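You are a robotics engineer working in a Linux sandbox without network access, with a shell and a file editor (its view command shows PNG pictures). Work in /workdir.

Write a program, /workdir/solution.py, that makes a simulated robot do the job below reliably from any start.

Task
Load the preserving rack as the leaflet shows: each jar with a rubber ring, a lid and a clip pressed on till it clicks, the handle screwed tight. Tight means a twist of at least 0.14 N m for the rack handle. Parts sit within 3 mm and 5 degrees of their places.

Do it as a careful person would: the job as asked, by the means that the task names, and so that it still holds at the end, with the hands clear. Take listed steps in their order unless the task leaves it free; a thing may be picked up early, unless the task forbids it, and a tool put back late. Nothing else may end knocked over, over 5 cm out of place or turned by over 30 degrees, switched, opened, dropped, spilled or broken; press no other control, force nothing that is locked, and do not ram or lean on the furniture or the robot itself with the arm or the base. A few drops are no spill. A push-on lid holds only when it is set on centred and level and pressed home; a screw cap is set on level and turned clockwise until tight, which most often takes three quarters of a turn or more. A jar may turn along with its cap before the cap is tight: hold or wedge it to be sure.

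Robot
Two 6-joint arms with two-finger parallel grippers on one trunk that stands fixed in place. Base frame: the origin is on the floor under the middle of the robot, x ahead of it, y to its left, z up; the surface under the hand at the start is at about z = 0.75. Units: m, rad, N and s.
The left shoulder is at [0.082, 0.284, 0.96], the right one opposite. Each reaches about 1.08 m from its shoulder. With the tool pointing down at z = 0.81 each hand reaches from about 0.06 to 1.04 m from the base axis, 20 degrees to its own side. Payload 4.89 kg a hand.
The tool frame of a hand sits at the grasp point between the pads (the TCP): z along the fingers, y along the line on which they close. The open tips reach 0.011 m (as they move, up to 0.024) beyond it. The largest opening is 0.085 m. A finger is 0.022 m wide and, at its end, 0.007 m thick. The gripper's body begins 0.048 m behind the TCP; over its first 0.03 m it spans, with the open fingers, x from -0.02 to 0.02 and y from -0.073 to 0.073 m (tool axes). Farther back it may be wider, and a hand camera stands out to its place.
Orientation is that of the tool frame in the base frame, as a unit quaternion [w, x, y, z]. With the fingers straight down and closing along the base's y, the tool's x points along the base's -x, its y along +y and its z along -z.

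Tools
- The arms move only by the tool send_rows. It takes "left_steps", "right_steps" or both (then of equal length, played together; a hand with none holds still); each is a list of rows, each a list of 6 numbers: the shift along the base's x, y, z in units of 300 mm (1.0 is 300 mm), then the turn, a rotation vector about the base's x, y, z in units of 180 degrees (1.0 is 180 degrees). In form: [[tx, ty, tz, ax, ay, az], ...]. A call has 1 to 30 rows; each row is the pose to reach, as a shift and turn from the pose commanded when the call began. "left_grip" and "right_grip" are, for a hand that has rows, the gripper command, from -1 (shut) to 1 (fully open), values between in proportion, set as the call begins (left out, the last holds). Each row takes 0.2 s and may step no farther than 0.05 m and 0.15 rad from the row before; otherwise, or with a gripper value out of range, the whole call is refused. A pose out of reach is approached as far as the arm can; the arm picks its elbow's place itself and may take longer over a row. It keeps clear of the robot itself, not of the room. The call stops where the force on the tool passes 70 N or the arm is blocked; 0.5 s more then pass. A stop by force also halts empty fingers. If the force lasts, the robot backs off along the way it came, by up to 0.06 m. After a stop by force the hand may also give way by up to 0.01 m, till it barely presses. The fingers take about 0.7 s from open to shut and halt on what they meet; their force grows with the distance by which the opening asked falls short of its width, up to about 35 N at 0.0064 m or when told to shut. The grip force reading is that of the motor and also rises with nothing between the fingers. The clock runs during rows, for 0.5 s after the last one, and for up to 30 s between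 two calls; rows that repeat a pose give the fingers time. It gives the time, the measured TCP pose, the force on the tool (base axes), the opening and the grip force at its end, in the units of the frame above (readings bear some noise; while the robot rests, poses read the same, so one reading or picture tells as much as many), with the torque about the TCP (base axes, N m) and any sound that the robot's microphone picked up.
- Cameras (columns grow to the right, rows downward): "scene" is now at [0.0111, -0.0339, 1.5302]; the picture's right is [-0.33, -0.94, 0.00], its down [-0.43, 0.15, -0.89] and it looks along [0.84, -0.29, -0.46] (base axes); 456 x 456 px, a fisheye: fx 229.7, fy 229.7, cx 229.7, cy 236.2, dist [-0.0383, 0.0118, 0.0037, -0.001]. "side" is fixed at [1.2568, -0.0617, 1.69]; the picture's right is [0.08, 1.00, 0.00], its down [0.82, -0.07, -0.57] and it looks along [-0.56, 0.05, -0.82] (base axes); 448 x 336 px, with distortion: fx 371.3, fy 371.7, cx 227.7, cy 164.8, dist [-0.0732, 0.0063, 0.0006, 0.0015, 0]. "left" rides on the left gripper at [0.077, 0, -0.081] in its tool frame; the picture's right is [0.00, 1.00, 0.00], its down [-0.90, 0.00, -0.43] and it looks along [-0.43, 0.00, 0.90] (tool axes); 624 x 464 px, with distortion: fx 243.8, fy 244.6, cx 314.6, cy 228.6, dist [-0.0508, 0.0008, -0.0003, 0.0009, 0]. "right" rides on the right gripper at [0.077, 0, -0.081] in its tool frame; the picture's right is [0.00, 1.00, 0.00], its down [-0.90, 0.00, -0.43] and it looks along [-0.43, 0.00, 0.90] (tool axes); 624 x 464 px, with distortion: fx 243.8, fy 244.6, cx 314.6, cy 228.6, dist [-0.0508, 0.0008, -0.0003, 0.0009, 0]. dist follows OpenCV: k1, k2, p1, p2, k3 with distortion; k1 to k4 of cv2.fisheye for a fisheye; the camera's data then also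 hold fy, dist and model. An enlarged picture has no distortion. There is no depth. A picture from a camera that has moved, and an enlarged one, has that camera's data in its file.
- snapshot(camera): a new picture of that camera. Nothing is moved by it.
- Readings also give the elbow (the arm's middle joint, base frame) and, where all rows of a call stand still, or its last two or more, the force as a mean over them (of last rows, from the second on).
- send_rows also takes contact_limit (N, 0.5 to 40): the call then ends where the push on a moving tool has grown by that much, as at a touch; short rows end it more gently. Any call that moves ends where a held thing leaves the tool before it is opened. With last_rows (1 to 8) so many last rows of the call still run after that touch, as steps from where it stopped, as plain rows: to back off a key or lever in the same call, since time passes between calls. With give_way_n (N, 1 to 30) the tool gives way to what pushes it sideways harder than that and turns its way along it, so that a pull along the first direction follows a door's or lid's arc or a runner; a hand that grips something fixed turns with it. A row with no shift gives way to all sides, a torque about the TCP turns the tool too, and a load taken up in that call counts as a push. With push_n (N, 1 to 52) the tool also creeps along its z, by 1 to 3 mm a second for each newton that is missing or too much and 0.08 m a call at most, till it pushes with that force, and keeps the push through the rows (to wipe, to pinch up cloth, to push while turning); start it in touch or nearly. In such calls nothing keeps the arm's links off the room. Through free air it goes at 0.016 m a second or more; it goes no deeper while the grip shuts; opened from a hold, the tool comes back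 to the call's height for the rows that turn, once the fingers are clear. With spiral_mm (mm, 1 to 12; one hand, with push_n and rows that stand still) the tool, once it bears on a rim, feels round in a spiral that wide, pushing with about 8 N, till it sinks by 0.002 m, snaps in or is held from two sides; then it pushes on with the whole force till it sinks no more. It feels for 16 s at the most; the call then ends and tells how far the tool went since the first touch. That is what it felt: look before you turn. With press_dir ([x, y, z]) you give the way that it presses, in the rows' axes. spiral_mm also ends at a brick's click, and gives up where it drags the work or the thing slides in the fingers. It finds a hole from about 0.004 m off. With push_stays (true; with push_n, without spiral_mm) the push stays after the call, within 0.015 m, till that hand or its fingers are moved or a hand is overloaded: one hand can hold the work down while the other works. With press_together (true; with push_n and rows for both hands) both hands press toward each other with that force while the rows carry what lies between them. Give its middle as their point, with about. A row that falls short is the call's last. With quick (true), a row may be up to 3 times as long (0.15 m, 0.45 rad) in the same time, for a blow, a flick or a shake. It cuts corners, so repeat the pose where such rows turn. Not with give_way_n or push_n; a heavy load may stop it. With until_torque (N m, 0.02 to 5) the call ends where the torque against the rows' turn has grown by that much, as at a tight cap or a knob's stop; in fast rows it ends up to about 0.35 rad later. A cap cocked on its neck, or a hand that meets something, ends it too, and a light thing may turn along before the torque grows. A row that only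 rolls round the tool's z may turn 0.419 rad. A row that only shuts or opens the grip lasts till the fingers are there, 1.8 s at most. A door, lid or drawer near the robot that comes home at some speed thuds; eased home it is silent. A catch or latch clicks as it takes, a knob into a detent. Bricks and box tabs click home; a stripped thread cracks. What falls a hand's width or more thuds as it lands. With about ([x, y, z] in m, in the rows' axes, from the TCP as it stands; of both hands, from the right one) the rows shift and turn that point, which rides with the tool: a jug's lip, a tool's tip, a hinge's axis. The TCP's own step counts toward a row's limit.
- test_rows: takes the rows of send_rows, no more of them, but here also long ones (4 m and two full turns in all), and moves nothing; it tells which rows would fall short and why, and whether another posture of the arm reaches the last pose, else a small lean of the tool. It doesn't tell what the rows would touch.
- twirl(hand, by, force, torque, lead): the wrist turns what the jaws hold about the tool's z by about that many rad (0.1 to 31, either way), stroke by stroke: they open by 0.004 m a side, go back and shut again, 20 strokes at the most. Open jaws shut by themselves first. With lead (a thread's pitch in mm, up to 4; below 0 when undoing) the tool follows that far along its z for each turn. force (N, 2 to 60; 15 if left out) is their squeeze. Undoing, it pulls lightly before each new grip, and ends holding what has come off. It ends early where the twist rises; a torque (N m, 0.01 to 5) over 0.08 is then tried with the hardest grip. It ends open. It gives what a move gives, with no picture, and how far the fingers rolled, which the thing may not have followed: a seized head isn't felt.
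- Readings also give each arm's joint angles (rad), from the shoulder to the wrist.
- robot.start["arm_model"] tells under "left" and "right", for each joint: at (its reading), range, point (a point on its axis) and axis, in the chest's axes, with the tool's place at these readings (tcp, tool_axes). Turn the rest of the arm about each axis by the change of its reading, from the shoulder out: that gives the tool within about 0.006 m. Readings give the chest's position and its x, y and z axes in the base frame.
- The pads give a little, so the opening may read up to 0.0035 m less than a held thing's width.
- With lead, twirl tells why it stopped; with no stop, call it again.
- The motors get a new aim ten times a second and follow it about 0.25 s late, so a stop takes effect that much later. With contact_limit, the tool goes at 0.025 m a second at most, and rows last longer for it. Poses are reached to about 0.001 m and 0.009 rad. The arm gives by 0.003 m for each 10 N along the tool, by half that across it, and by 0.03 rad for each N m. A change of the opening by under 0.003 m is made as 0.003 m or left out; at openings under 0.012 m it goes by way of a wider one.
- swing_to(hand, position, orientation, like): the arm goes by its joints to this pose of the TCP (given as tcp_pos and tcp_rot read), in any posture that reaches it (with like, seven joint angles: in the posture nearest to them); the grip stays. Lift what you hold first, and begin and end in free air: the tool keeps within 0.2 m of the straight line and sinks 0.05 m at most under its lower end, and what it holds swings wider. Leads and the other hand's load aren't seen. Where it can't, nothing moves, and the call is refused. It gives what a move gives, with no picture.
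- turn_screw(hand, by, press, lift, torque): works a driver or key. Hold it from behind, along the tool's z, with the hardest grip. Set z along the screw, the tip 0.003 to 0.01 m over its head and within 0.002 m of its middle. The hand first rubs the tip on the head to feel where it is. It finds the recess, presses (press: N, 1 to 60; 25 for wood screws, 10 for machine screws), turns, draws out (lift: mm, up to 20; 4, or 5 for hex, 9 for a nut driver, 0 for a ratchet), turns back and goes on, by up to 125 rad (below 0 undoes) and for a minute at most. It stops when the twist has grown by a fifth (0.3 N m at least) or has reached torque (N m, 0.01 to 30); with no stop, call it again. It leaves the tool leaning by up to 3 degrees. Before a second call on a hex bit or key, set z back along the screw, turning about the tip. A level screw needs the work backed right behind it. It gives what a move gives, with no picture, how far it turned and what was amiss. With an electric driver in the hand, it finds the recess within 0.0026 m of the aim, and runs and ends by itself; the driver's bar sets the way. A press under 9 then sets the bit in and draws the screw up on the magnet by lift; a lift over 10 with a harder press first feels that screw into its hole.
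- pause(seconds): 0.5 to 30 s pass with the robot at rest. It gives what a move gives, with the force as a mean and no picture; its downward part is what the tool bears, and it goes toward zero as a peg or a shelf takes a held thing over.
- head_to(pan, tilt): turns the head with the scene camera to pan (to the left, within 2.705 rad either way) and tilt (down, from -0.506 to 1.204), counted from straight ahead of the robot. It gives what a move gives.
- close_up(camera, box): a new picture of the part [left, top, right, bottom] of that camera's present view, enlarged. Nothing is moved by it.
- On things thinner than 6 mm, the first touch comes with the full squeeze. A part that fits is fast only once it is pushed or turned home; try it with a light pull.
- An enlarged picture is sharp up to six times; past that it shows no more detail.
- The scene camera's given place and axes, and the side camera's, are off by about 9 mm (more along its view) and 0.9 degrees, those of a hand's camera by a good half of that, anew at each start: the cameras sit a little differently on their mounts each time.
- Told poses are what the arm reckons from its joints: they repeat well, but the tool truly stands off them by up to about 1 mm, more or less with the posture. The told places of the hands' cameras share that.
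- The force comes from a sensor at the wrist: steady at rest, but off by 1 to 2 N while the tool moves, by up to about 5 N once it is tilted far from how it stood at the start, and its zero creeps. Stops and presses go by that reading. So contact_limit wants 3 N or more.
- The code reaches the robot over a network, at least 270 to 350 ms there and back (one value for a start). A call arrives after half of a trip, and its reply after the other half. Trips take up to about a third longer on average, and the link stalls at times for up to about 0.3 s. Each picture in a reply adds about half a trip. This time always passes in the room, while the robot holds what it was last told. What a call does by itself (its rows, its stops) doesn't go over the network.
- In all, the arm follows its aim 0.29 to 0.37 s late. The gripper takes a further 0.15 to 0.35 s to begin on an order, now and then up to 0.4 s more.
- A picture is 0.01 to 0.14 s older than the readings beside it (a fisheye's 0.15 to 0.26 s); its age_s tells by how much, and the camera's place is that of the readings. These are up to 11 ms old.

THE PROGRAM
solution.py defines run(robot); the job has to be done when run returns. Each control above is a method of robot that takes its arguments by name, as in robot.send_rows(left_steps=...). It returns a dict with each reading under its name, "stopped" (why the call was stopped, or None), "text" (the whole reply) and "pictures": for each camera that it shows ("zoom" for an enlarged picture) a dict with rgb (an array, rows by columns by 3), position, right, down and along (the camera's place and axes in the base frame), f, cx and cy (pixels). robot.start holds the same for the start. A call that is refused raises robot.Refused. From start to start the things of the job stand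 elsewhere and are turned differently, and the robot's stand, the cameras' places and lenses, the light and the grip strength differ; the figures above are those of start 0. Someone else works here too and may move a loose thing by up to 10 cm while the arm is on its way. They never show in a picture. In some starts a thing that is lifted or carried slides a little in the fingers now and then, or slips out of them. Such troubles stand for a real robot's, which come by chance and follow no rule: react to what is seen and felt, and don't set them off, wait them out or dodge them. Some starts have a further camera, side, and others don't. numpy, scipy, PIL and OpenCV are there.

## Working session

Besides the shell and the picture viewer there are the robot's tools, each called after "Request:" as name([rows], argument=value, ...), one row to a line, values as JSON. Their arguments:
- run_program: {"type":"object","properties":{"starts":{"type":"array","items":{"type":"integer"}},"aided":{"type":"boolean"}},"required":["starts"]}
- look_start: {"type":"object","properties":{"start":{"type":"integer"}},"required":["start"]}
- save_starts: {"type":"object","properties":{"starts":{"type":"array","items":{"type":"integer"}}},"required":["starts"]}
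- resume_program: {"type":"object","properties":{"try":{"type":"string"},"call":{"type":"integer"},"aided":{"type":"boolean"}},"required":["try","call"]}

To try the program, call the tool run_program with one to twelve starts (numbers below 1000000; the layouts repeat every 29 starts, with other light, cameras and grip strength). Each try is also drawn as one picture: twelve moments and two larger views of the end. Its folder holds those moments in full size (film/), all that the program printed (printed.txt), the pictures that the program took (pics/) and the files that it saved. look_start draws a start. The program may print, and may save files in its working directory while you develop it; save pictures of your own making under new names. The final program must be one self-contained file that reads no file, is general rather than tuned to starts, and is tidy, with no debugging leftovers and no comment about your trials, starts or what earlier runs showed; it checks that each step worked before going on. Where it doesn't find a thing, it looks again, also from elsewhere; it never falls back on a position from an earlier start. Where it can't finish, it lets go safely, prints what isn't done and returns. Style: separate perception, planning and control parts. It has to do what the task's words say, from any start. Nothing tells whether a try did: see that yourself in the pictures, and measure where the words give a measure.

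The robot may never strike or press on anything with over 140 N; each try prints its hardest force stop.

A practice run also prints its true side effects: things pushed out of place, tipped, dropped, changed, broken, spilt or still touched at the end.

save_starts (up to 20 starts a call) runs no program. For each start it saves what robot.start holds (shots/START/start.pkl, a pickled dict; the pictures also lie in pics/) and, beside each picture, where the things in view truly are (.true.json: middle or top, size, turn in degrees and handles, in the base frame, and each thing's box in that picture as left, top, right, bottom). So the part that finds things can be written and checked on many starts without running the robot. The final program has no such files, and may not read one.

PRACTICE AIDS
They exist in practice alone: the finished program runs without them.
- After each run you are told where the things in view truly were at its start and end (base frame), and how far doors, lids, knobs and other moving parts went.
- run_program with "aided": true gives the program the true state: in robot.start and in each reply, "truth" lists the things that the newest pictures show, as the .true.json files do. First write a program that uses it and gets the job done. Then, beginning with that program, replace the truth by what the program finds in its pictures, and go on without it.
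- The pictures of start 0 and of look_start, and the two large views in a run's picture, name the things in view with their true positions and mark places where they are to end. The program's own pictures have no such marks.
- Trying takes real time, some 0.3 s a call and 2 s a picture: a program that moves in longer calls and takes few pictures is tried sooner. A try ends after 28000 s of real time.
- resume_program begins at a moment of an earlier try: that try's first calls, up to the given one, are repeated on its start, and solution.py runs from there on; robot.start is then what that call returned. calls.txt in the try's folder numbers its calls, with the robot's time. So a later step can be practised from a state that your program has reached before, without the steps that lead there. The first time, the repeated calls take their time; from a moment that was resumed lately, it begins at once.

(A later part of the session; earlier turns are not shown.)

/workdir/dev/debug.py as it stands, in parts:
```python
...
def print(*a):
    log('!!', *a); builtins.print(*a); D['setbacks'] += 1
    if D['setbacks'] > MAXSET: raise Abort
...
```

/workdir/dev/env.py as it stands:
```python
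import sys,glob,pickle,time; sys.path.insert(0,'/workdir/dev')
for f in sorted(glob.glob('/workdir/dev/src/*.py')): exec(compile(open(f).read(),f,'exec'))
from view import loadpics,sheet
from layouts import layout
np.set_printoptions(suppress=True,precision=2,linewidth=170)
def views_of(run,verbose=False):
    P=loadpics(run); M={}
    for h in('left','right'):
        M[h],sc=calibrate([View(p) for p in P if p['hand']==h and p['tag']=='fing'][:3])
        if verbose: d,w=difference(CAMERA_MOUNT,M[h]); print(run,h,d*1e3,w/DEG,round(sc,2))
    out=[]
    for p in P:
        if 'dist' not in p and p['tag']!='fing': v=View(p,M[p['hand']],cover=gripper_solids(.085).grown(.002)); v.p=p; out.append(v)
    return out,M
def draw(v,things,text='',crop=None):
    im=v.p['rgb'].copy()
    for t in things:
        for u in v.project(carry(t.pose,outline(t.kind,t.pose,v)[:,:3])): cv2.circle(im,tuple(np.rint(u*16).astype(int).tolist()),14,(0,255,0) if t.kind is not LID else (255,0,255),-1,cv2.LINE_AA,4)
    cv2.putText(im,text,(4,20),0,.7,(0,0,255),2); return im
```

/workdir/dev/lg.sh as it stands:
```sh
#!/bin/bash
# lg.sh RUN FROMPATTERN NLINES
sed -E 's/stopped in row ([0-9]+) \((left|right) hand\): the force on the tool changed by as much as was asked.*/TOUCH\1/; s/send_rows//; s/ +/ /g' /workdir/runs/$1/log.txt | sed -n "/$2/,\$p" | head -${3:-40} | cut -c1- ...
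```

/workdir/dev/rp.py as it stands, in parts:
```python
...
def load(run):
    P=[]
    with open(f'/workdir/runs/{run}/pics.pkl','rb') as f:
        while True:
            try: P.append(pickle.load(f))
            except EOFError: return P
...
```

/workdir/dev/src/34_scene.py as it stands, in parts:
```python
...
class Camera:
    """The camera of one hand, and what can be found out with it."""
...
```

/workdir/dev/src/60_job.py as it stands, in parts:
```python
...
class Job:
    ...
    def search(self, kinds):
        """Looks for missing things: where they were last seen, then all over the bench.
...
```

View /workdir/dev/a.png

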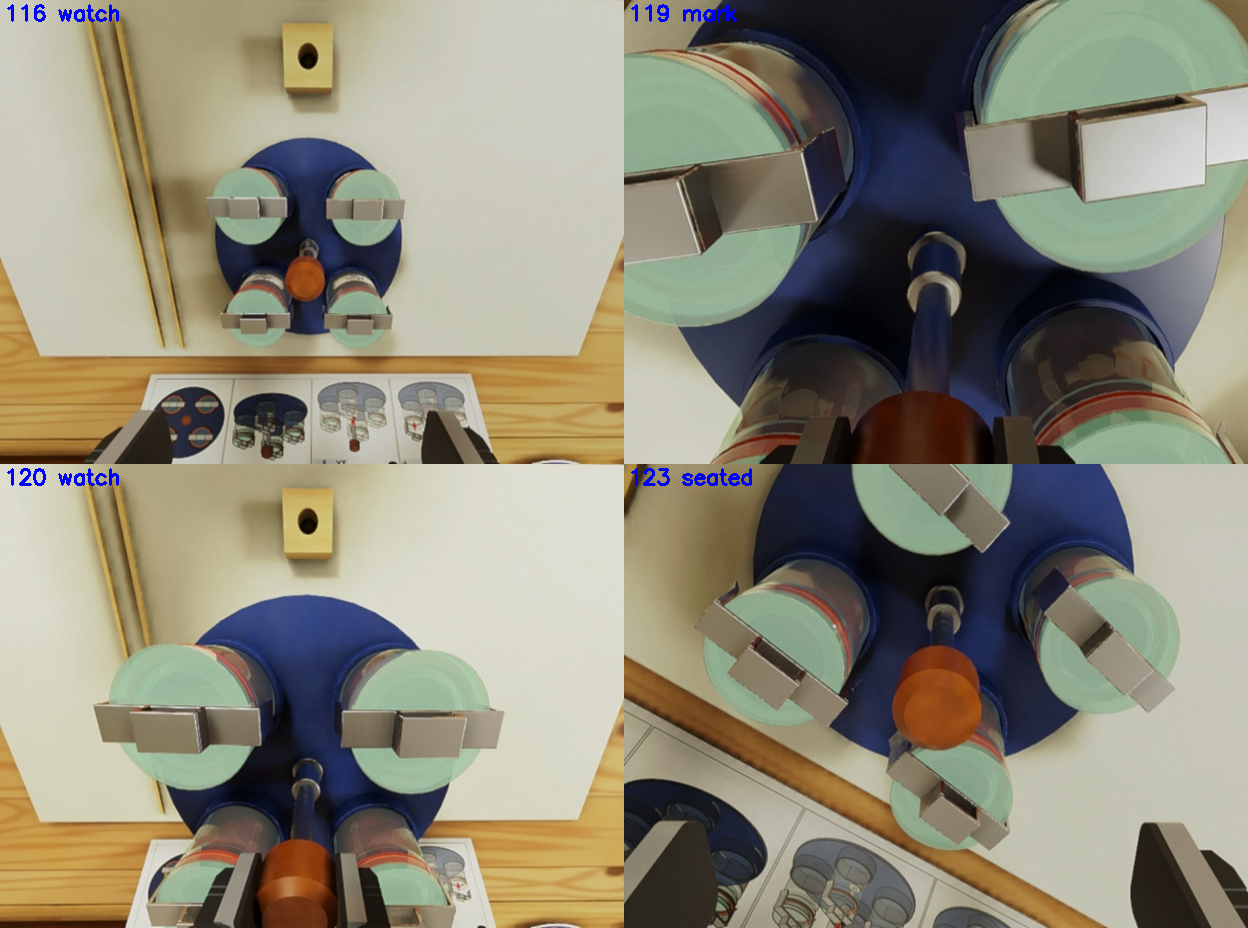

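```bash
cd /workdir/dev; python3 - <<'E'
exec(open('rp.py').read())
for run in('016_start42','016_start39'):
    P=load(run); print(run,[(p['i'],p['tag']) for p in P if tuple(p['limits'])==Camera.OVERVIEW_BOX])
    seen={}
    for p in P:
        for t in p['truth']:
            pass
    print([ (t['name'],np.round(t['centre'],3).tolist()) for t in P[-1]['truth']])
E
grep -n "!!" ../runs/016_start42/log.txt ../runs/016_start39/log.txt | cut -c1-120; ls ../runs/016_start42 ../runs/016_start42/film
```

```text
016_start42 [(7, 'survey'), (20, 'survey'), (27, 'survey'), (36, 'survey'), (91, 'survey'), (116, 'survey'), (120, 'survey'), (123, 'survey'), (124, 'survey'), (125, 'survey'), (128, 'survey'), (131, 'survey'), (135, 'survey'), (138, 'survey'), (139, 'survey'), (140, 'survey'), (143, 'survey')]
[('plum jar', [0.945, -0.047, 0.809]), ('rubber ring', [0.944, -0.047, 0.843]), ('glass lid', [0.944, -0.047, 0.851]), ('plum jar', [0.957, -0.139, 0.809]), ('rubber ring', [0.865, -0.151, 0.843]), ('glass lid', [0.957, -0.139, 0.851]), ('plum jar', [0.854, -0.059, 0.809]), ('rubber ring', [0.956, -0.139, 0.843]), ('glass lid', [0.866, -0.15, 0.851]), ('plum jar', [0.866, -0.151, 0.809]), ('rubber ring', [0.854, -0.06, 0.843]), ('glass lid', [0.855, -0.059, 0.851]), ('spring clip', [0.945, -0.047, 0.853]), ('spring clip', [0.54, -0.001, 0.77]), ('spring clip', [0.854, -0.059, 0.853]), ('spring clip', [0.957, -0.139, 0.853])]
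016_start39 [(7, 'survey'), (18, 'survey'), (22, 'survey'), (43, 'survey'), (56, 'survey'), (97, 'survey')]
[('plum jar', [0.527, -0.053, 0.789]), ('rubber ring', [0.494, -0.135, 0.77]), ('glass lid', [0.416, -0.154, 0.756]), ('plum jar', [0.74, 0.027, 0.809]), ('rubber ring', [0.572, -0.153, 0.77]), ('glass lid', [0.593, -0.256, 0.768]), ('plum jar', [0.72, -0.061, 0.809]), ('rubber ring', [0.65, -0.172, 0.77]), ('glass lid', [0.733, -0.424, 0.756]), ('plum jar', [0.782, -0.126, 0.804]), ('rubber ring', [0.728, -0.191, 0.77]), ('glass lid', [0.732, -0.274, 0.768]), ('spring clip', [0.562, 0.279, 0.769]), ('spring clip', [0.802, 0.215, 0.769]), ('spring clip', [0.694, 0.342, 0.769]), ('spring clip', [0.976, 0.244, 0.757])]
../runs/016_start42/log.txt:36: 151.5 !! jar 2: the jar slipped out of the fingers
../runs/016_start42/log.txt:157: 615.1 !! clip 1: the clip does not go down
../runs/016_start42/log.txt:241:1019.6 !! clip 4: it did not click
../runs/016_start42/log.txt:246:1044.4 !! lid 4: it is not to be seen in its place
../runs/016_start42/log.txt:251:1074.8 !! lid 4: no lid is in sight and within reach
../runs/016_start42/log.txt:255:1092.2 !! lid 4: the lid is no longer where it was
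../runs/016_start42/log.txt:259:1100.6 !! lid 4: the lid is no longer where it was
../runs/016_start42/log.txt:264:1127.7 !! lid 4: no lid is in sight and within reach
../runs/016_start42/log.txt:268:1144.1 !! lid 4: the lid is no longer where it was
../runs/016_start42/log.txt:272:1152.0 !! lid 4: the lid is no longer where it was
../runs/016_start39/log.txt:73: 262.2 !! jar 4: the jar does not go down
../runs/016_start39/log.txt:94: 337.0 !! jar 4: it does not sit well
../runs/016_start39/log.txt:104: 367.8 !! jar 4: it does not sit well
../runs/016_start39/log.txt:116: 405.1 !! jar 4: it does not sit well
../runs/016_start39/log.txt:130: 454.3 !! jar 4: it does not sit well
../runs/016_start39/log.txt:140: 486.3 !! jar 4: it does not sit well
../runs/016_start39/log.txt:153: 532.5 !! jar 4: it does not sit well
../runs/016_start39/log.txt:162: 566.2 !! jar 4: it does not sit well
../runs/016_start39/log.txt:164: 569.8 !! ring 1: the ring is no longer where it was
../runs/016_start39/log.txt:168: 576.5 !! ring 1: the ring is no longer where it was
../runs/016_start42:
calls.txt
film
film.png
log.txt
pics.pkl
printed.txt
solution.py

../runs/016_start42/film:
00_0s.png
01_50s.png
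02_97s.png
03_146s.png
04_209s.png
05_296s.png
06_372s.png
07_514s.png
08_708s.png
09_873s.png
10_1020s.png
11_1153s.png
```

```bash
cd /workdir/dev; python3 - <<'E'
exec(open('rp.py').read())
ims=[]
for run,ids in(('016_start42',(7,116,123,124)),('016_start39',(7,56))):
    P={p['i']:p for p in load(run)}
    for i in ids:
        im=cv2.resize(cv2.imdecode(P[i]['jpg'],1),(520,390)); cv2.putText(im,f"{run} {i}",(4,20),0,.7,(0,0,255),2); ims.append(im)
cv2.imwrite('a.png',cv2.cvtColor(np.vstack([np.hstack(ims[k:k+3]) for k in (0,3)]),cv2.COLOR_RGB2BGR))
E
```

```text
(no output)
```

View /workdir/dev/a.png

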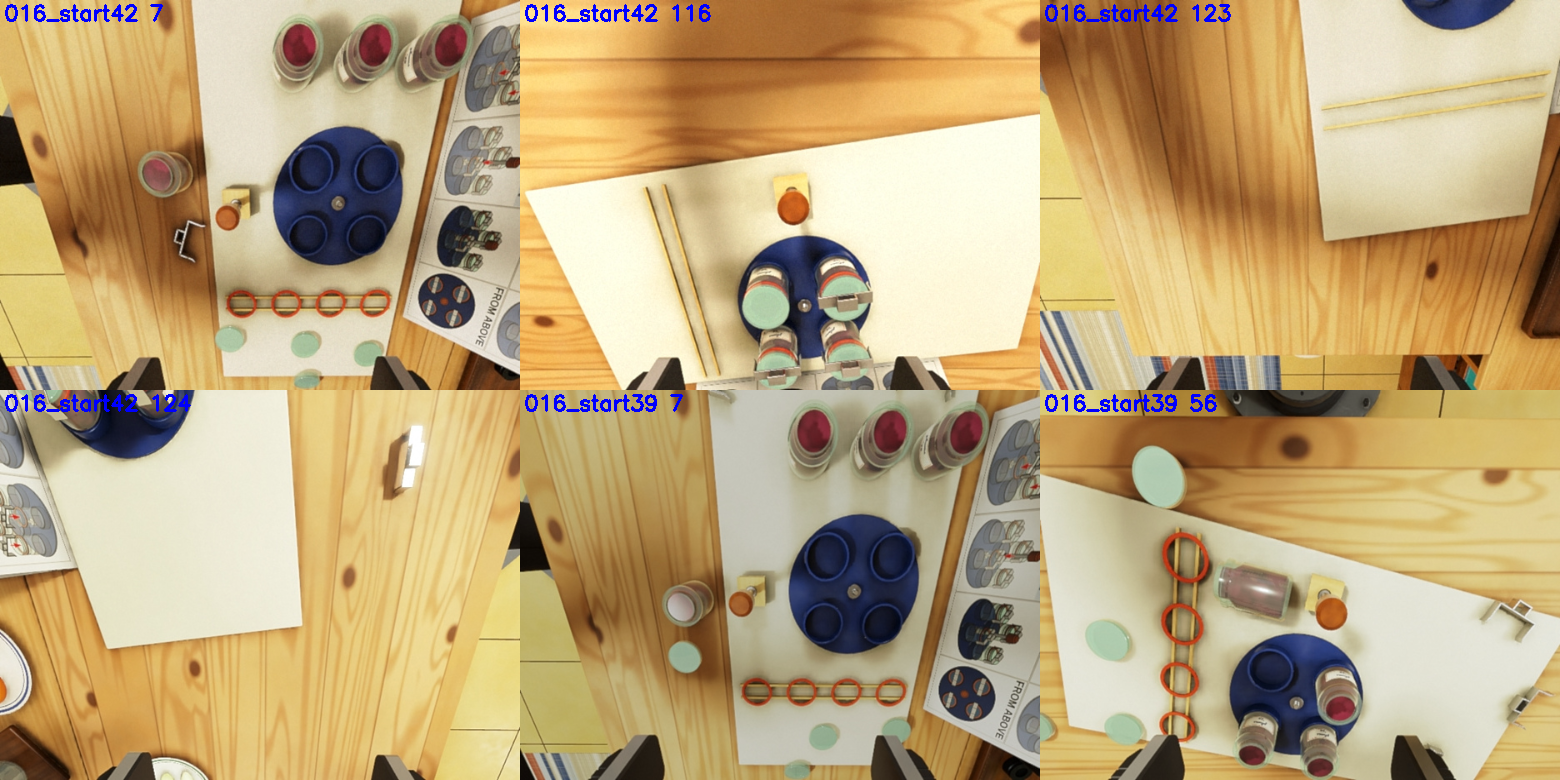

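```bash
cd /workdir/dev; ./lg.sh 022_start43 "MOVE jar 1" 400 150 | grep -v " 3 \[" | head -48; ./lg.sh 022_start43 "MOVE jar 1" 400 150 | grep " 3 \[" | awk 'NR%4==0' | head -20
```

```text
 110.9 MOVE jar 1 #36 wall250 right grip 3 (595.7,94.7,817.7) t8 y-105 to place c-0.3
 120.4 feel (595.7,94.7,817.7) t8 y-105 short 0.5 0.8N off [-0.3 -0.1]
 124.1 hold True 53.2
 139.9 held p29 False s0.60 d[0. 0. 0.] r0.0 err[ 0.5 1.3 20.4] tt1
 139.9 mark p30 True d[ 0.1 -1.1 0. ] r0.3 
 144.9 # 48 [875.6 -34.1 856. ] F [3.1, 2.2, -3.3] w 0.0529 TOUCH5
 146.3 # 49 [876. -34.2 856. ] F [3.0, 1.8, -3.0] w 0.0529 TOUCH2
 146.3 feel (875.7,-34.8,835.4) t8 y-105 short 20.6 1.2N off [0.3 0.6]
 229.7 SPIRAL False #104 moved [-4.2 -1.9 -0.3]
 232.7 held p31 False s0.60 d[0. 0. 0.] r0.0 err[ 0.7 1.3 20.6] tt1
 232.7 mark p32 True d[-3.9 -1.8 0. ] r1.0 
 237.8 # 110 [871.9 -36.2 855.9] F [-0.5, -1.0, -3.0] w 0.0529 TOUCH5
 239.2 # 111 [871.7 -36.1 855.9] F [0.6, -0.4, -2.7] w 0.0529 TOUCH2
 239.2 feel (871.0,-35.9,835.4) t8 y-104 short 20.5 1.7N off [ 0.7 -0.2]
 319.7 SPIRAL False #164 moved [ 1. 2.3 -0.2]
 322.7 held p33 False s0.60 d[0. 0. 0.] r0.0 err[ 1.1 0.5 19.8] tt1
 322.7 mark p34 True d[0.1 0.7 0. ] r0.2 
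 327.8 # 170 [871.4 -35.2 855.8] F [-0.3, -0.5, -1.9] w 0.0529 TOUCH5
 329.2 # 171 [871.8 -35. 855.8] F [-0.3, -0.1, -3.0] w 0.0529 TOUCH2
 329.2 feel (870.9,-35.0,835.4) t8 y-104 short 20.4 1.5N off [ 0.9 -0. ]
 408.2 SPIRAL False #223 moved [2.3 0.1 0.2]
 409.8 !! jar 1: the jar does not go down
 417.8 watch p35 d[0. 0. 0.] r0.0
 435.4 held p36 False s0.60 d[0. 0. 0.] r0.0 err[ 0.8 -0.5 19.9] tt0
 439.6 # 233 [520. 21.1 838.6] F [0.3, 0.2, -2.0] w 0.0529 TOUCH5
 441.0 # 234 [519.7 19.9 838.6] F [0.0, 0.3, -2.7] w 0.0529 TOUCH2
 441.0 feel (519.7,20.3,818.4) t8 y180 short 20.2 0.6N off [ 0. -0.4]
 445.8 held p37 False s0.60 d[0. 0. 0.] r0.0 err[ 1.1 -1. 19.9] tt1
 450.1 # 239 [ 479.8 -159.7 838.4] F [-0.2, 0.2, -3.1] w 0.0529 TOUCH4
 451.4 # 240 [ 479.9 -159.7 838.4] F [-0.2, -0.3, -3.2] w 0.0529 TOUCH2
 451.4 feel (479.7,-159.7,818.4) t8 y180 short 20.0 1.0N off [ 0.2 -0. ]
 464.7 held p38 False s0.60 d[0. 0. 0.] r0.0 err[ 1.5 -0.8 19.4] tt1
 468.9 # 247 [479.5 280.9 838.3] F [-0.1, -0.3, -1.4] w 0.0529 TOUCH5
 470.3 # 248 [479.5 280.6 838.4] F [-0.3, 0.2, -2.2] w 0.0529 TOUCH2
 470.3 feel (479.7,280.3,818.4) t8 y180 short 20.0 1.0N off [-0.2 0.3]
 483.5 survey p40 cpu4 ((-1, 1), True) 
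 jar (478.8,280.1,792.0) t0 s0.84
 491.2 again p41 True jar (479.1,279.5,792.0) t0 s0.74 d[ 0.4 -0.7 0. ] r0.0 err[-0.9 0.5 0. ] tt0
 491.2 MOVE jar 1 #256 wall1283 left grip 3 (478.1,279.5,817.7) t8 y180 to place c0.3
 499.4 feel (478.1,279.5,817.7) t8 y180 short -0.7 0.5N off [-1. -0.5]
 503.2 hold True 52.9
 529.4 held p42 True s0.74 d[-0.6 -0.5 1. ] r1.5 err[-0.4 0.7 0.6] tt0
 529.4 mark p43 True d[-0.2 0.1 0. ] r0.4 
 535.5 # 271 [870. -34.9 833.9] F [-0.3, 0.4, -1.8] w 0.0529 TOUCH11
 535.5 feel (869.9,-34.9,833.0) t8 y-178 short 0.9 0.6N off [ 0.1 -0. ]
 541.3 seated p44 s0.68 d[0.8 0.2 0. ] t0.0 err[0.2 0.2 0. ] tt0
 554.3 again p45 True jar (761.2,65.1,804.0) t0 s0.59 d[ 0.4 -0.5 0. ] r0.0 err[0.2 0.1 0. ] tt0
 554.3 MOVE jar 2 #278 wall1370 right grip 1 (761.2,65.1,828.4) t0 y180 to place c-0.5
 152.0 # 53 3 [874.1 -35.6 855.9] F [6.4, 4.1, -0.4] w 0.0529
 166.0 # 62 3 [875.1 -35.7 856.2] F [1.4, 2.1, 1.2] w 0.0529
 177.9 # 70 3 [872.6 -35.3 855.9] F [8.0, 0.9, -0.3] w 0.0529
 191.8 # 79 3 [872. -37. 856.2] F [3.9, 6.4, 0.7] w 0.0529
 208.6 # 90 3 [873.5 -36.5 856.3] F [-3.7, 0.3, 2.3] w 0.0529
 240.6 # 112 3 [871.5 -36.1 855.9] F [-0.4, 1.2, 2.2] w 0.0529
 252.7 # 120 3 [870.9 -35.2 855.8] F [-0.4, 1.3, 1.1] w 0.0529
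 269.4 # 131 3 [872.8 -34.6 855.7] F [-1.6, -1.3, 1.1] w 0.0529
 279.9 # 138 3 [869.4 -33.9 855.7] F [6.5, -2.3, -0.6] w 0.0529
 293.8 # 147 3 [871.1 -36.4 856.1] F [-2.1, 3.3, 0.7] w 0.0529
 312.0 # 159 3 [873.2 -35.6 855.9] F [-3.1, 0.0, 0.5] w 0.0529
 332.0 # 173 3 [871.5 -34.2 856.2] F [-2.0, -2.1, 2.4] w 0.0529
 342.5 # 180 3 [872.6 -36.2 856.1] F [-2.4, 4.7, 0.7] w 0.0529
 360.6 # 192 3 [873.4 -33.7 856.1] F [-0.5, -1.9, 0.9] w 0.0529
 369.8 # 198 3 [870.3 -35.1 855.9] F [5.8, 3.2, 0.6] w 0.0529
 385.1 # 208 3 [873.8 -36. 856.2] F [-6.1, 2.0, 4.1] w 0.0529
 399.0 # 217 3 [874.6 -34.8 856.3] F [-7.2, -3.6, 1.4] w 0.0529
1876.1 # 735 3 [827.1 -81.4 919.9] F [0.6, -1.4, 2.7] w 0.028
1884.2 # 739 3 [825.7 -80.1 919.8] F [2.3, -0.2, 3.1] w 0.028
1892.2 # 743 3 [827.9 -79.9 917.5] F [1.6, -1.9, 0.8] w 0.028
```

```bash
cd /workdir/runs; grep -c "held p.* True" 016_*/log.txt 022_*/log.txt | awk -F: '{s+=$2} END {print s}'; grep -H "held p.* False" 01[56]_*/log.txt 022_*/log.txt | cut -c1-130; grep -H "mark p.* False" 016_*/log.txt 022_*/log.txt | cut -c1-100 | wc -l;  grep -H "WARY" 022_*/log.txt | grep -v "left the tool" | cut -c1-220; grep -H "SPIRAL" 022*/log.txt; grep -h "mark p.*err" 022*/log.txt | python3 -c "
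import sys,re,numpy as np
E=np.array([list(map(float,re.search(r'err\[(.*?)\]',l)[1].split())) for l in sys.stdin]); print(len(E),E.std(0),np.abs(E).max(0))"
```

```text
368
016_start39/log.txt: 267.9   held p53 False s0.74 d[0. 0. 0.] r0.0 err[-0.2 -0.3  0.6] tt2
016_start39/log.txt: 274.4   held p54 False s0.74 d[0. 0. 0.] r0.0 err[ 0.2 -0.4  0.6] tt3
016_start39/log.txt: 280.7   held p55 False s0.74 d[0. 0. 0.] r0.0 err[-0.  -0.3  0.9] tt3
022_start43/log.txt: 139.9   held p29 False s0.60 d[0. 0. 0.] r0.0 err[ 0.5  1.3 20.4] tt1
022_start43/log.txt: 232.7   held p31 False s0.60 d[0. 0. 0.] r0.0 err[ 0.7  1.3 20.6] tt1
022_start43/log.txt: 322.7   held p33 False s0.60 d[0. 0. 0.] r0.0 err[ 1.1  0.5 19.8] tt1
022_start43/log.txt: 435.4   held p36 False s0.60 d[0. 0. 0.] r0.0 err[ 0.8 -0.5 19.9] tt0
022_start43/log.txt: 445.8   held p37 False s0.60 d[0. 0. 0.] r0.0 err[ 1.1 -1.  19.9] tt1
022_start43/log.txt: 464.7   held p38 False s0.60 d[0. 0. 0.] r0.0 err[ 1.5 -0.8 19.4] tt1
21
022_start30/log.txt:1439.9   SPIRAL True #514 moved [-3.9 -0.7 -4.1]
022_start31/log.txt:1522.8   SPIRAL True #576 moved [ 0.9  0.  -7.4]
022_start35/log.txt:1108.6   SPIRAL True #414 moved [ 1.2  1.8 -4.8]
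022_start39/log.txt:1399.7   SPIRAL True #508 moved [-2.4 -0.5 -4.5]
022_start43/log.txt: 229.7   SPIRAL False #104 moved [-4.2 -1.9 -0.3]
022_start43/log.txt: 319.7   SPIRAL False #164 moved [ 1.   2.3 -0.2]
022_start43/log.txt: 408.2   SPIRAL False #223 moved [2.3 0.1 0.2]
022_start43/log.txt:1894.2   SPIRAL True #744 moved [-1.9  2.1 -6.5]
64 [0.91031282 0.67075488 0.56488859] [2.2 1.9 2.3]
```

```bash
cd /workdir/dev; ./lg.sh 022_start30 "MOVE clip 3" 400 150 | grep -v " 3 \[" | head -70 | grep -v "mark\|TOUCH"; ./lg.sh 022_start39 "MOVE jar 1" 400 150 | grep -v " 3 \[" | head -90 | grep -v "mark\|TOUCH" | head -60
```

```text
 952.2 MOVE clip 3 #344 wall1684 left grip 18 (943.2,126.7,789.8) t12 y-77 to aside(540.0,40.0,757.0) t90 c17.1
 961.5 feel (943.2,126.7,789.8) t12 y-77 short 0.0 0.4N off [-0.3 -0.1]
 964.6 hold True 22.4
 969.2 # 350 WARY [904.6 96.1 810.7] F [0.3, -0.6, 0.1] w 0.0 stopped in row 3 (left hand): the held thing left the tool; the commanded pose is now th
 969.2 !! clip 3: the clip slipped out of the fingers
 979.2 watch p88 d[0. 0. 0.] r0.0
 983.2 survey p91 cpu45 ((-1, 1), True) 
 clip (916.9,124.3,769.0) t90 s0.51
1025.3 again p92 True clip (918.3,123.6,769.0) t90 s0.57 d[ 1.4 -0.7 0. ] r0.1 err[-0.7 -1.4 0. ] tt90
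1025.3 MOVE clip 3 #360 wall1805 left grip 24 (918.0,126.5,782.6) t0 y-83 to aside(540.0,40.0,757.0) t90 c17.0
1034.1 feel (918.0,126.5,782.6) t0 y-83 short -0.7 0.3N off [0. 0.1]
1037.9 hold True 63.3
1056.8 held p93 True s0.57 d[ 0.2 -0. 0.5] r0.8 err[-0.9 -0.1 0.2] tt90
1061.7 feel (542.8,39.8,769.7) t1 y-180 short 1.2 1.3N off [-0.5 -0. ]
1069.2 again p94 True clip (537.9,40.3,757.0) t90 s0.58 d[-1.6 0.3 -1.2] r179.7 err[-3.1 0.3 0. ] tt90
1069.2 MOVE clip 3 #373 wall1860 left grip 12 (507.5,40.7,778.0) t30 y179 to aside(540.0,40.0,757.0) t90 c10.7
1077.0 feel (507.5,40.7,778.0) t30 y179 short 0.4 0.2N off [-0.6 -0.1]
1080.4 hold True 22.0
1089.1 held p95 True s0.58 d[-0.3 -0.9 -4.3] r0.6 err[ 0. -1. -1.8] tt1
1094.1 feel (555.4,55.4,805.6) t60 y-134 short -1.8 1.2N off [-0.5 -0.4]
1102.4 again p96 True clip (540.5,39.7,770.4) t0 s0.43 d[ 1.1 -0.1 1.8] r0.3 err[-0.5 -0.3 0.4] tt0
1102.4 MOVE clip 3 #387 wall1900 left grip 1 (540.5,39.7,803.1) t0 y-135 to place c0.1
1110.5 feel (540.5,39.7,803.1) t0 y-135 short 0.4 0.8N off [-0.5 0.5]
1113.7 hold True 22.0
1128.6 held p97 True s0.43 d[-0.1 0.6 0.8] r0.9 err[-0.9 -0. 0.7] tt0
1134.0 feel (785.1,-35.4,885.9) t1 y-179 short 1.6 1.7N off [-0.3 -0.8]
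1136.3 # 398 15 [785. -36.3 887. ] F [-3.3, 1.0, 15.0] w 0.022
1138.7 # 399 24 [784.8 -36.2 886.6] F [-3.5, 1.8, 22.8] w 0.022
1141.0 # 400 32 [785.2 -36.2 885. ] F [-7.0, 3.3, 31.1] w 0.022 heard: snap
1154.0 again p99 True clip (931.6,208.0,769.0) t90 s0.52 d[-0.1 2. 0. ] r0.0 err[-0.4 -1. 0. ] tt90
1154.0 MOVE clip 4 #408 wall1998 left grip 25 (928.6,208.6,782.6) t0 y168 to aside(540.0,40.0,757.0) t90 c16.9
1162.6 feel (928.6,208.6,782.6) t0 y168 short 0.7 0.6N off [-0.6 0.2]
1166.2 hold True 63.7
1188.2 held p100 True s0.52 d[-0.8 -0.6 -1.2] r0.4 err[-1.4 -1.1 -1.1] tt90
1193.0 feel (544.0,42.5,772.8) t1 y30 short -0.9 1.2N off [-0.6 0.3]
1207.8 again p101 True clip (538.6,40.2,757.0) t90 s0.64 d[-0.9 -0. 1. ] r179.8 err[-2.4 -0.8 0. ] tt90
1207.8 MOVE clip 4 #426 wall2062 left grip 12 (512.4,25.0,778.0) t30 y-150 to aside(540.0,40.0,757.0) t90 c10.6
1215.2 feel (512.4,25.0,778.0) t30 y-150 short 0.0 0.3N off [ 0.3 -0.4]
1218.3 hold True 22.0
1221.6 # 432 [516.6 25.8 826.5] F [1.4, -0.3, -0.1] w 0.0 stopped in row 4 (left hand): the held thing left the tool; the commanded pose is now the me
1221.6 !! clip 4: the clip slipped out of the fingers
1229.9 watch p102 d[0. 0. 0.] r0.0
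1234.4 survey p104 cpu21 ((-1, 1), True) 
 clip (529.4,30.6,757.0) t90 s0.78
1259.8 again p105 True clip (528.2,30.4,757.0) t90 s0.64 d[-1.2 -0.2 0. ] r1.0 err[-2.8 -0.6 0. ] tt90
1259.8 MOVE clip 4 #441 wall2126 left grip 12 (499.2,21.6,778.0) t30 y-163 to aside(540.0,40.0,757.0) t90 c10.6
1268.0 feel (499.2,21.6,778.0) t30 y-163 short -0.3 0.9N off [-0.2 0.4]
1271.1 hold True 22.0
1281.0 held p106 True s0.64 d[-1. -0.8 -4.5] r0.9 err[-0.3 -1.4 -2. ] tt1
1286.1 feel (550.2,59.1,805.3) t60 y-121 short -2.3 0.3N off [-0.2 -0.5]
1294.4 again p107 True clip (539.6,39.6,770.4) t0 s0.49 d[0. 0.3 2.1] r0.9 err[-0.4 -0.4 0.4] tt0
1294.4 MOVE clip 4 #456 wall2162 left grip 3 (538.2,37.1,804.4) t8 y-119 to place c0.4
1301.8 feel (538.2,37.1,804.4) t8 y-119 short -0.0 0.2N off [-0.1 0.5]
1304.9 hold True 22.0
1323.8 held p108 True s0.49 d[ 1.3 0. -0.4] r2.0 err[-0.3 -0.6 -1. ] tt0
1329.3 feel (780.1,-127.4,888.0) t10 y-180 short 0.5 1.6N off [-0.2 -0.6]
1331.6 # 467 15 [ 780.1 -127.9 886.4] F [0.2, 1.2, 14.5] w 0.022 heard: snap
1351.3 again p110 True handle (675.3,-80.5,881.6) t0 s0.64 d[2.7 1.8 1.3] r9.5 
1351.3 MOVE handle #476 wall2250 right grip 0 (675.3,-80.5,895.5) t0 y-120 to place c0.0
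1364.6 feel (675.3,-80.5,895.5) t0 y-120 short -0.1 0.1N off [ 0.1 -0. ]
1367.7 hold True 27.6
1381.1 held p111 True s0.64 d[0.3 0.9 0.1] r1.2 
 108.0 MOVE jar 1 #36 wall226 right grip 3 (583.6,-96.6,818.9) t8 y-120 to place c-0.4
 117.2 feel (583.6,-96.6,818.9) t8 y-120 short -0.2 0.4N off [ 0.1 -0.3]
 121.0 hold True 53.8
 130.8 # 42 WARY [649.7 -9.4 905.9] F [-0.3, -0.5, 0.6] w 0.0 heard: thud stopped in row 7 (right hand): the held thing left the tool; the commanded p
 130.8 !! jar 1: the jar slipped out of the fingers
 138.8 watch p28 d[0. 0. 0.] r0.0
 142.4 survey p31 cpu17 ((-1, 1), True) 
 jar (705.1,-36.4,788.9) t90 s0.44
 164.0 again p32 True jar (756.9,84.5,804.0) t0 s0.55 d[ 0.7 -0.6 0. ] r0.0 err[ 1.9 -0.5 0. ] tt0
 164.0 MOVE jar 1 #52 wall308 right grip 3 (755.8,84.5,829.7) t8 y180 to place c-0.2
 172.6 feel (755.8,84.5,829.7) t8 y180 short -0.7 0.8N off [ 0.9 -0.1]
 176.4 hold True 54.1
 187.7 held p33 True s0.55 d[-1. -0. 1.4] r0.8 err[1.1 0.2 1.6] tt0
 193.6 feel (878.0,-35.1,832.9) t8 y179 short 1.5 1.8N off [-0.2 0.4]
 199.2 seated p35 s0.60 d[1. 0.1 0. ] t0.0 err[2.3 0.2 0. ] tt0
 202.3 again p36 True jar (836.9,84.6,804.0) t0 s0.54 d[ 0.5 -0.3 0. ] r0.0 err[ 1.9 -0.4 0. ] tt0
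 202.3 MOVE jar 2 #70 wall365 right grip 3 (835.8,84.6,829.7) t8 y180 to place c0.2
 210.7 feel (835.8,84.6,829.7) t8 y180 short -0.2 1.0N off [-0. 0.5]
 214.4 hold True 54.1
 250.8 held p37 True s0.54 d[-1.3 -0. 2.1] r0.6 err[-0. -0.9 1.4] tt0
 256.6 feel (877.1,-126.4,832.6) t8 y179 short 1.9 0.9N off [ 0.2 -0.1]
 262.2 seated p39 s0.62 d[1.9 0.2 0. ] t0.0 err[ 1.9 -0.5 0. ] tt0
 273.5 again p40 True jar (915.0,84.6,804.0) t0 s0.57 d[-1.8 -0.3 0. ] r0.0 err[-0. -0.4 0. ] tt0
 273.5 MOVE jar 3 #88 wall465 left grip 3 (913.9,84.6,829.7) t8 y180 to place c-0.2
 282.2 feel (913.9,84.6,829.7) t8 y180 short -0.4 0.6N off [-0.6 -0.6]
 286.0 hold True 54.1
 299.1 held p41 True s0.57 d[-1. -0.7 1.1] r0.3 err[-1. -0.5 0.8] tt0
 304.8 feel (782.8,-34.3,833.4) t8 y-180 short 1.2 0.6N off [0. 0.3]
 310.8 seated p43 s0.67 d[1.7 0.6 0. ] t0.0 err[ 0.2 -0.2 0. ] tt0
 327.3 again p44 True jar (704.5,-35.1,788.9) t90 s0.51 d[-0.6 1.3 0. ] r0.1 err[ 1.5 -0.1 -0.1] tt90
 327.3 MOVE jar 4 #107 wall541 right grip 12 (707.0,-29.9,798.8) t30 y-25 to aside(520.0,20.0,777.0) t90 c19.0
 337.7 feel (707.0,-29.9,798.8) t30 y-25 short -0.1 0.4N off [ 0.4 -0.1]
 341.4 hold True 54.1
 362.0 held p45 True s0.51 d[1.2 0.4 0.1] r1.8 err[ 0.8 -0.2 -0.1] tt90
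 367.0 feel (518.3,19.9,788.6) t2 y179 short -0.0 1.5N off [-0. 0.6]
 374.0 again p46 True jar (520.8,21.5,777.0) t90 s0.64 d[0.8 1. 0. ] r90.3 err[ 1.8 -0.5 0. ] tt90
 374.0 MOVE jar 4 #122 wall606 right grip 10 (512.1,21.7,783.5) t30 y179 to aside(520.0,20.0,777.0) t90 c10.8
 381.7 feel (512.1,21.7,783.5) t30 y179 short 0.1 1.0N off [0.2 0.2]
 385.5 hold True 53.8
 390.4 # 129 [513.8 21.1 835.4] F [-2.1, -1.2, 0.5] w 0.0 stopped in row 5 (right hand): the held thing left the tool; the commanded pose is now the m
 390.4 !! jar 4: the jar slipped out of the fingers
 399.3 watch p47 d[0. 0. 0.] r0.0
 409.7 survey p50 cpu4 ((-1, 1), True) 
 jar (528.9,26.8,777.0) t90 s0.50
 418.1 again p51 True jar (529.6,26.9,777.0) t90 s0.64 d[0.7 0.1 0. ] r0.0 err[-0.4 -0.1 0. ] tt90
 418.1 MOVE jar 4 #140 wall654 left grip 10 (520.8,27.1,783.5) t30 y179 to aside(520.0,20.0,777.0) t90 c10.5
 425.6 feel (520.8,27.1,783.5) t30 y179 short -0.6 0.5N off [ 1.3 -0.2]
 429.3 hold True 53.1
 439.6 held p52 True s0.64 d[-2. -1.1 0.7] r4.1 err[-2. -1.1 0.7] tt0
 445.9 feel (527.4,24.0,799.5) t56 y-149 short 3.2 0.7N off [-0.6 0.4]
 462.7 again p53 True jar (525.9,20.7,792.0) t0 s0.73 d[ 6.5 0.3 -3.2] r120.0 err[ 1.9 -0.3 0. ] tt0
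 462.7 MOVE jar 4 #158 wall706 right grip 0 (525.9,20.7,816.4) t0 y180 to place c-0.6
 470.7 feel (525.9,20.7,816.4) t0 y180 short 0.2 0.9N off [-0.3 0.2]
 474.7 hold True 54.1
 494.8 held p54 True s0.73 d[-1.3 -0.1 1.6] r0.5 err[ 0.4 -0.2 1.7] tt0
 501.6 feel (786.1,-126.4,832.1) t0 y-180 short 1.7 1.4N off [-0.4 0.7]
 507.1 seated p56 s0.69 d[0.7 0.6 0. ] t0.0 err[ 1. -0.9 0. ] tt0
 510.5 again p57 True ring (756.4,-250.6,770.5) t0 s0.88 d[0.8 0.4 0. ] r0.0 err[ 1.4 -0.6 0.5] tt0
 510.5 MOVE ring 1 #176 wall768 right grip 1 (756.4,-273.8,793.5) t0 y180 to place c-0.3
 518.5 feel (756.4,-273.8,793.5) t0 y180 short 0.7 1.0N off [0. 0.2]
```

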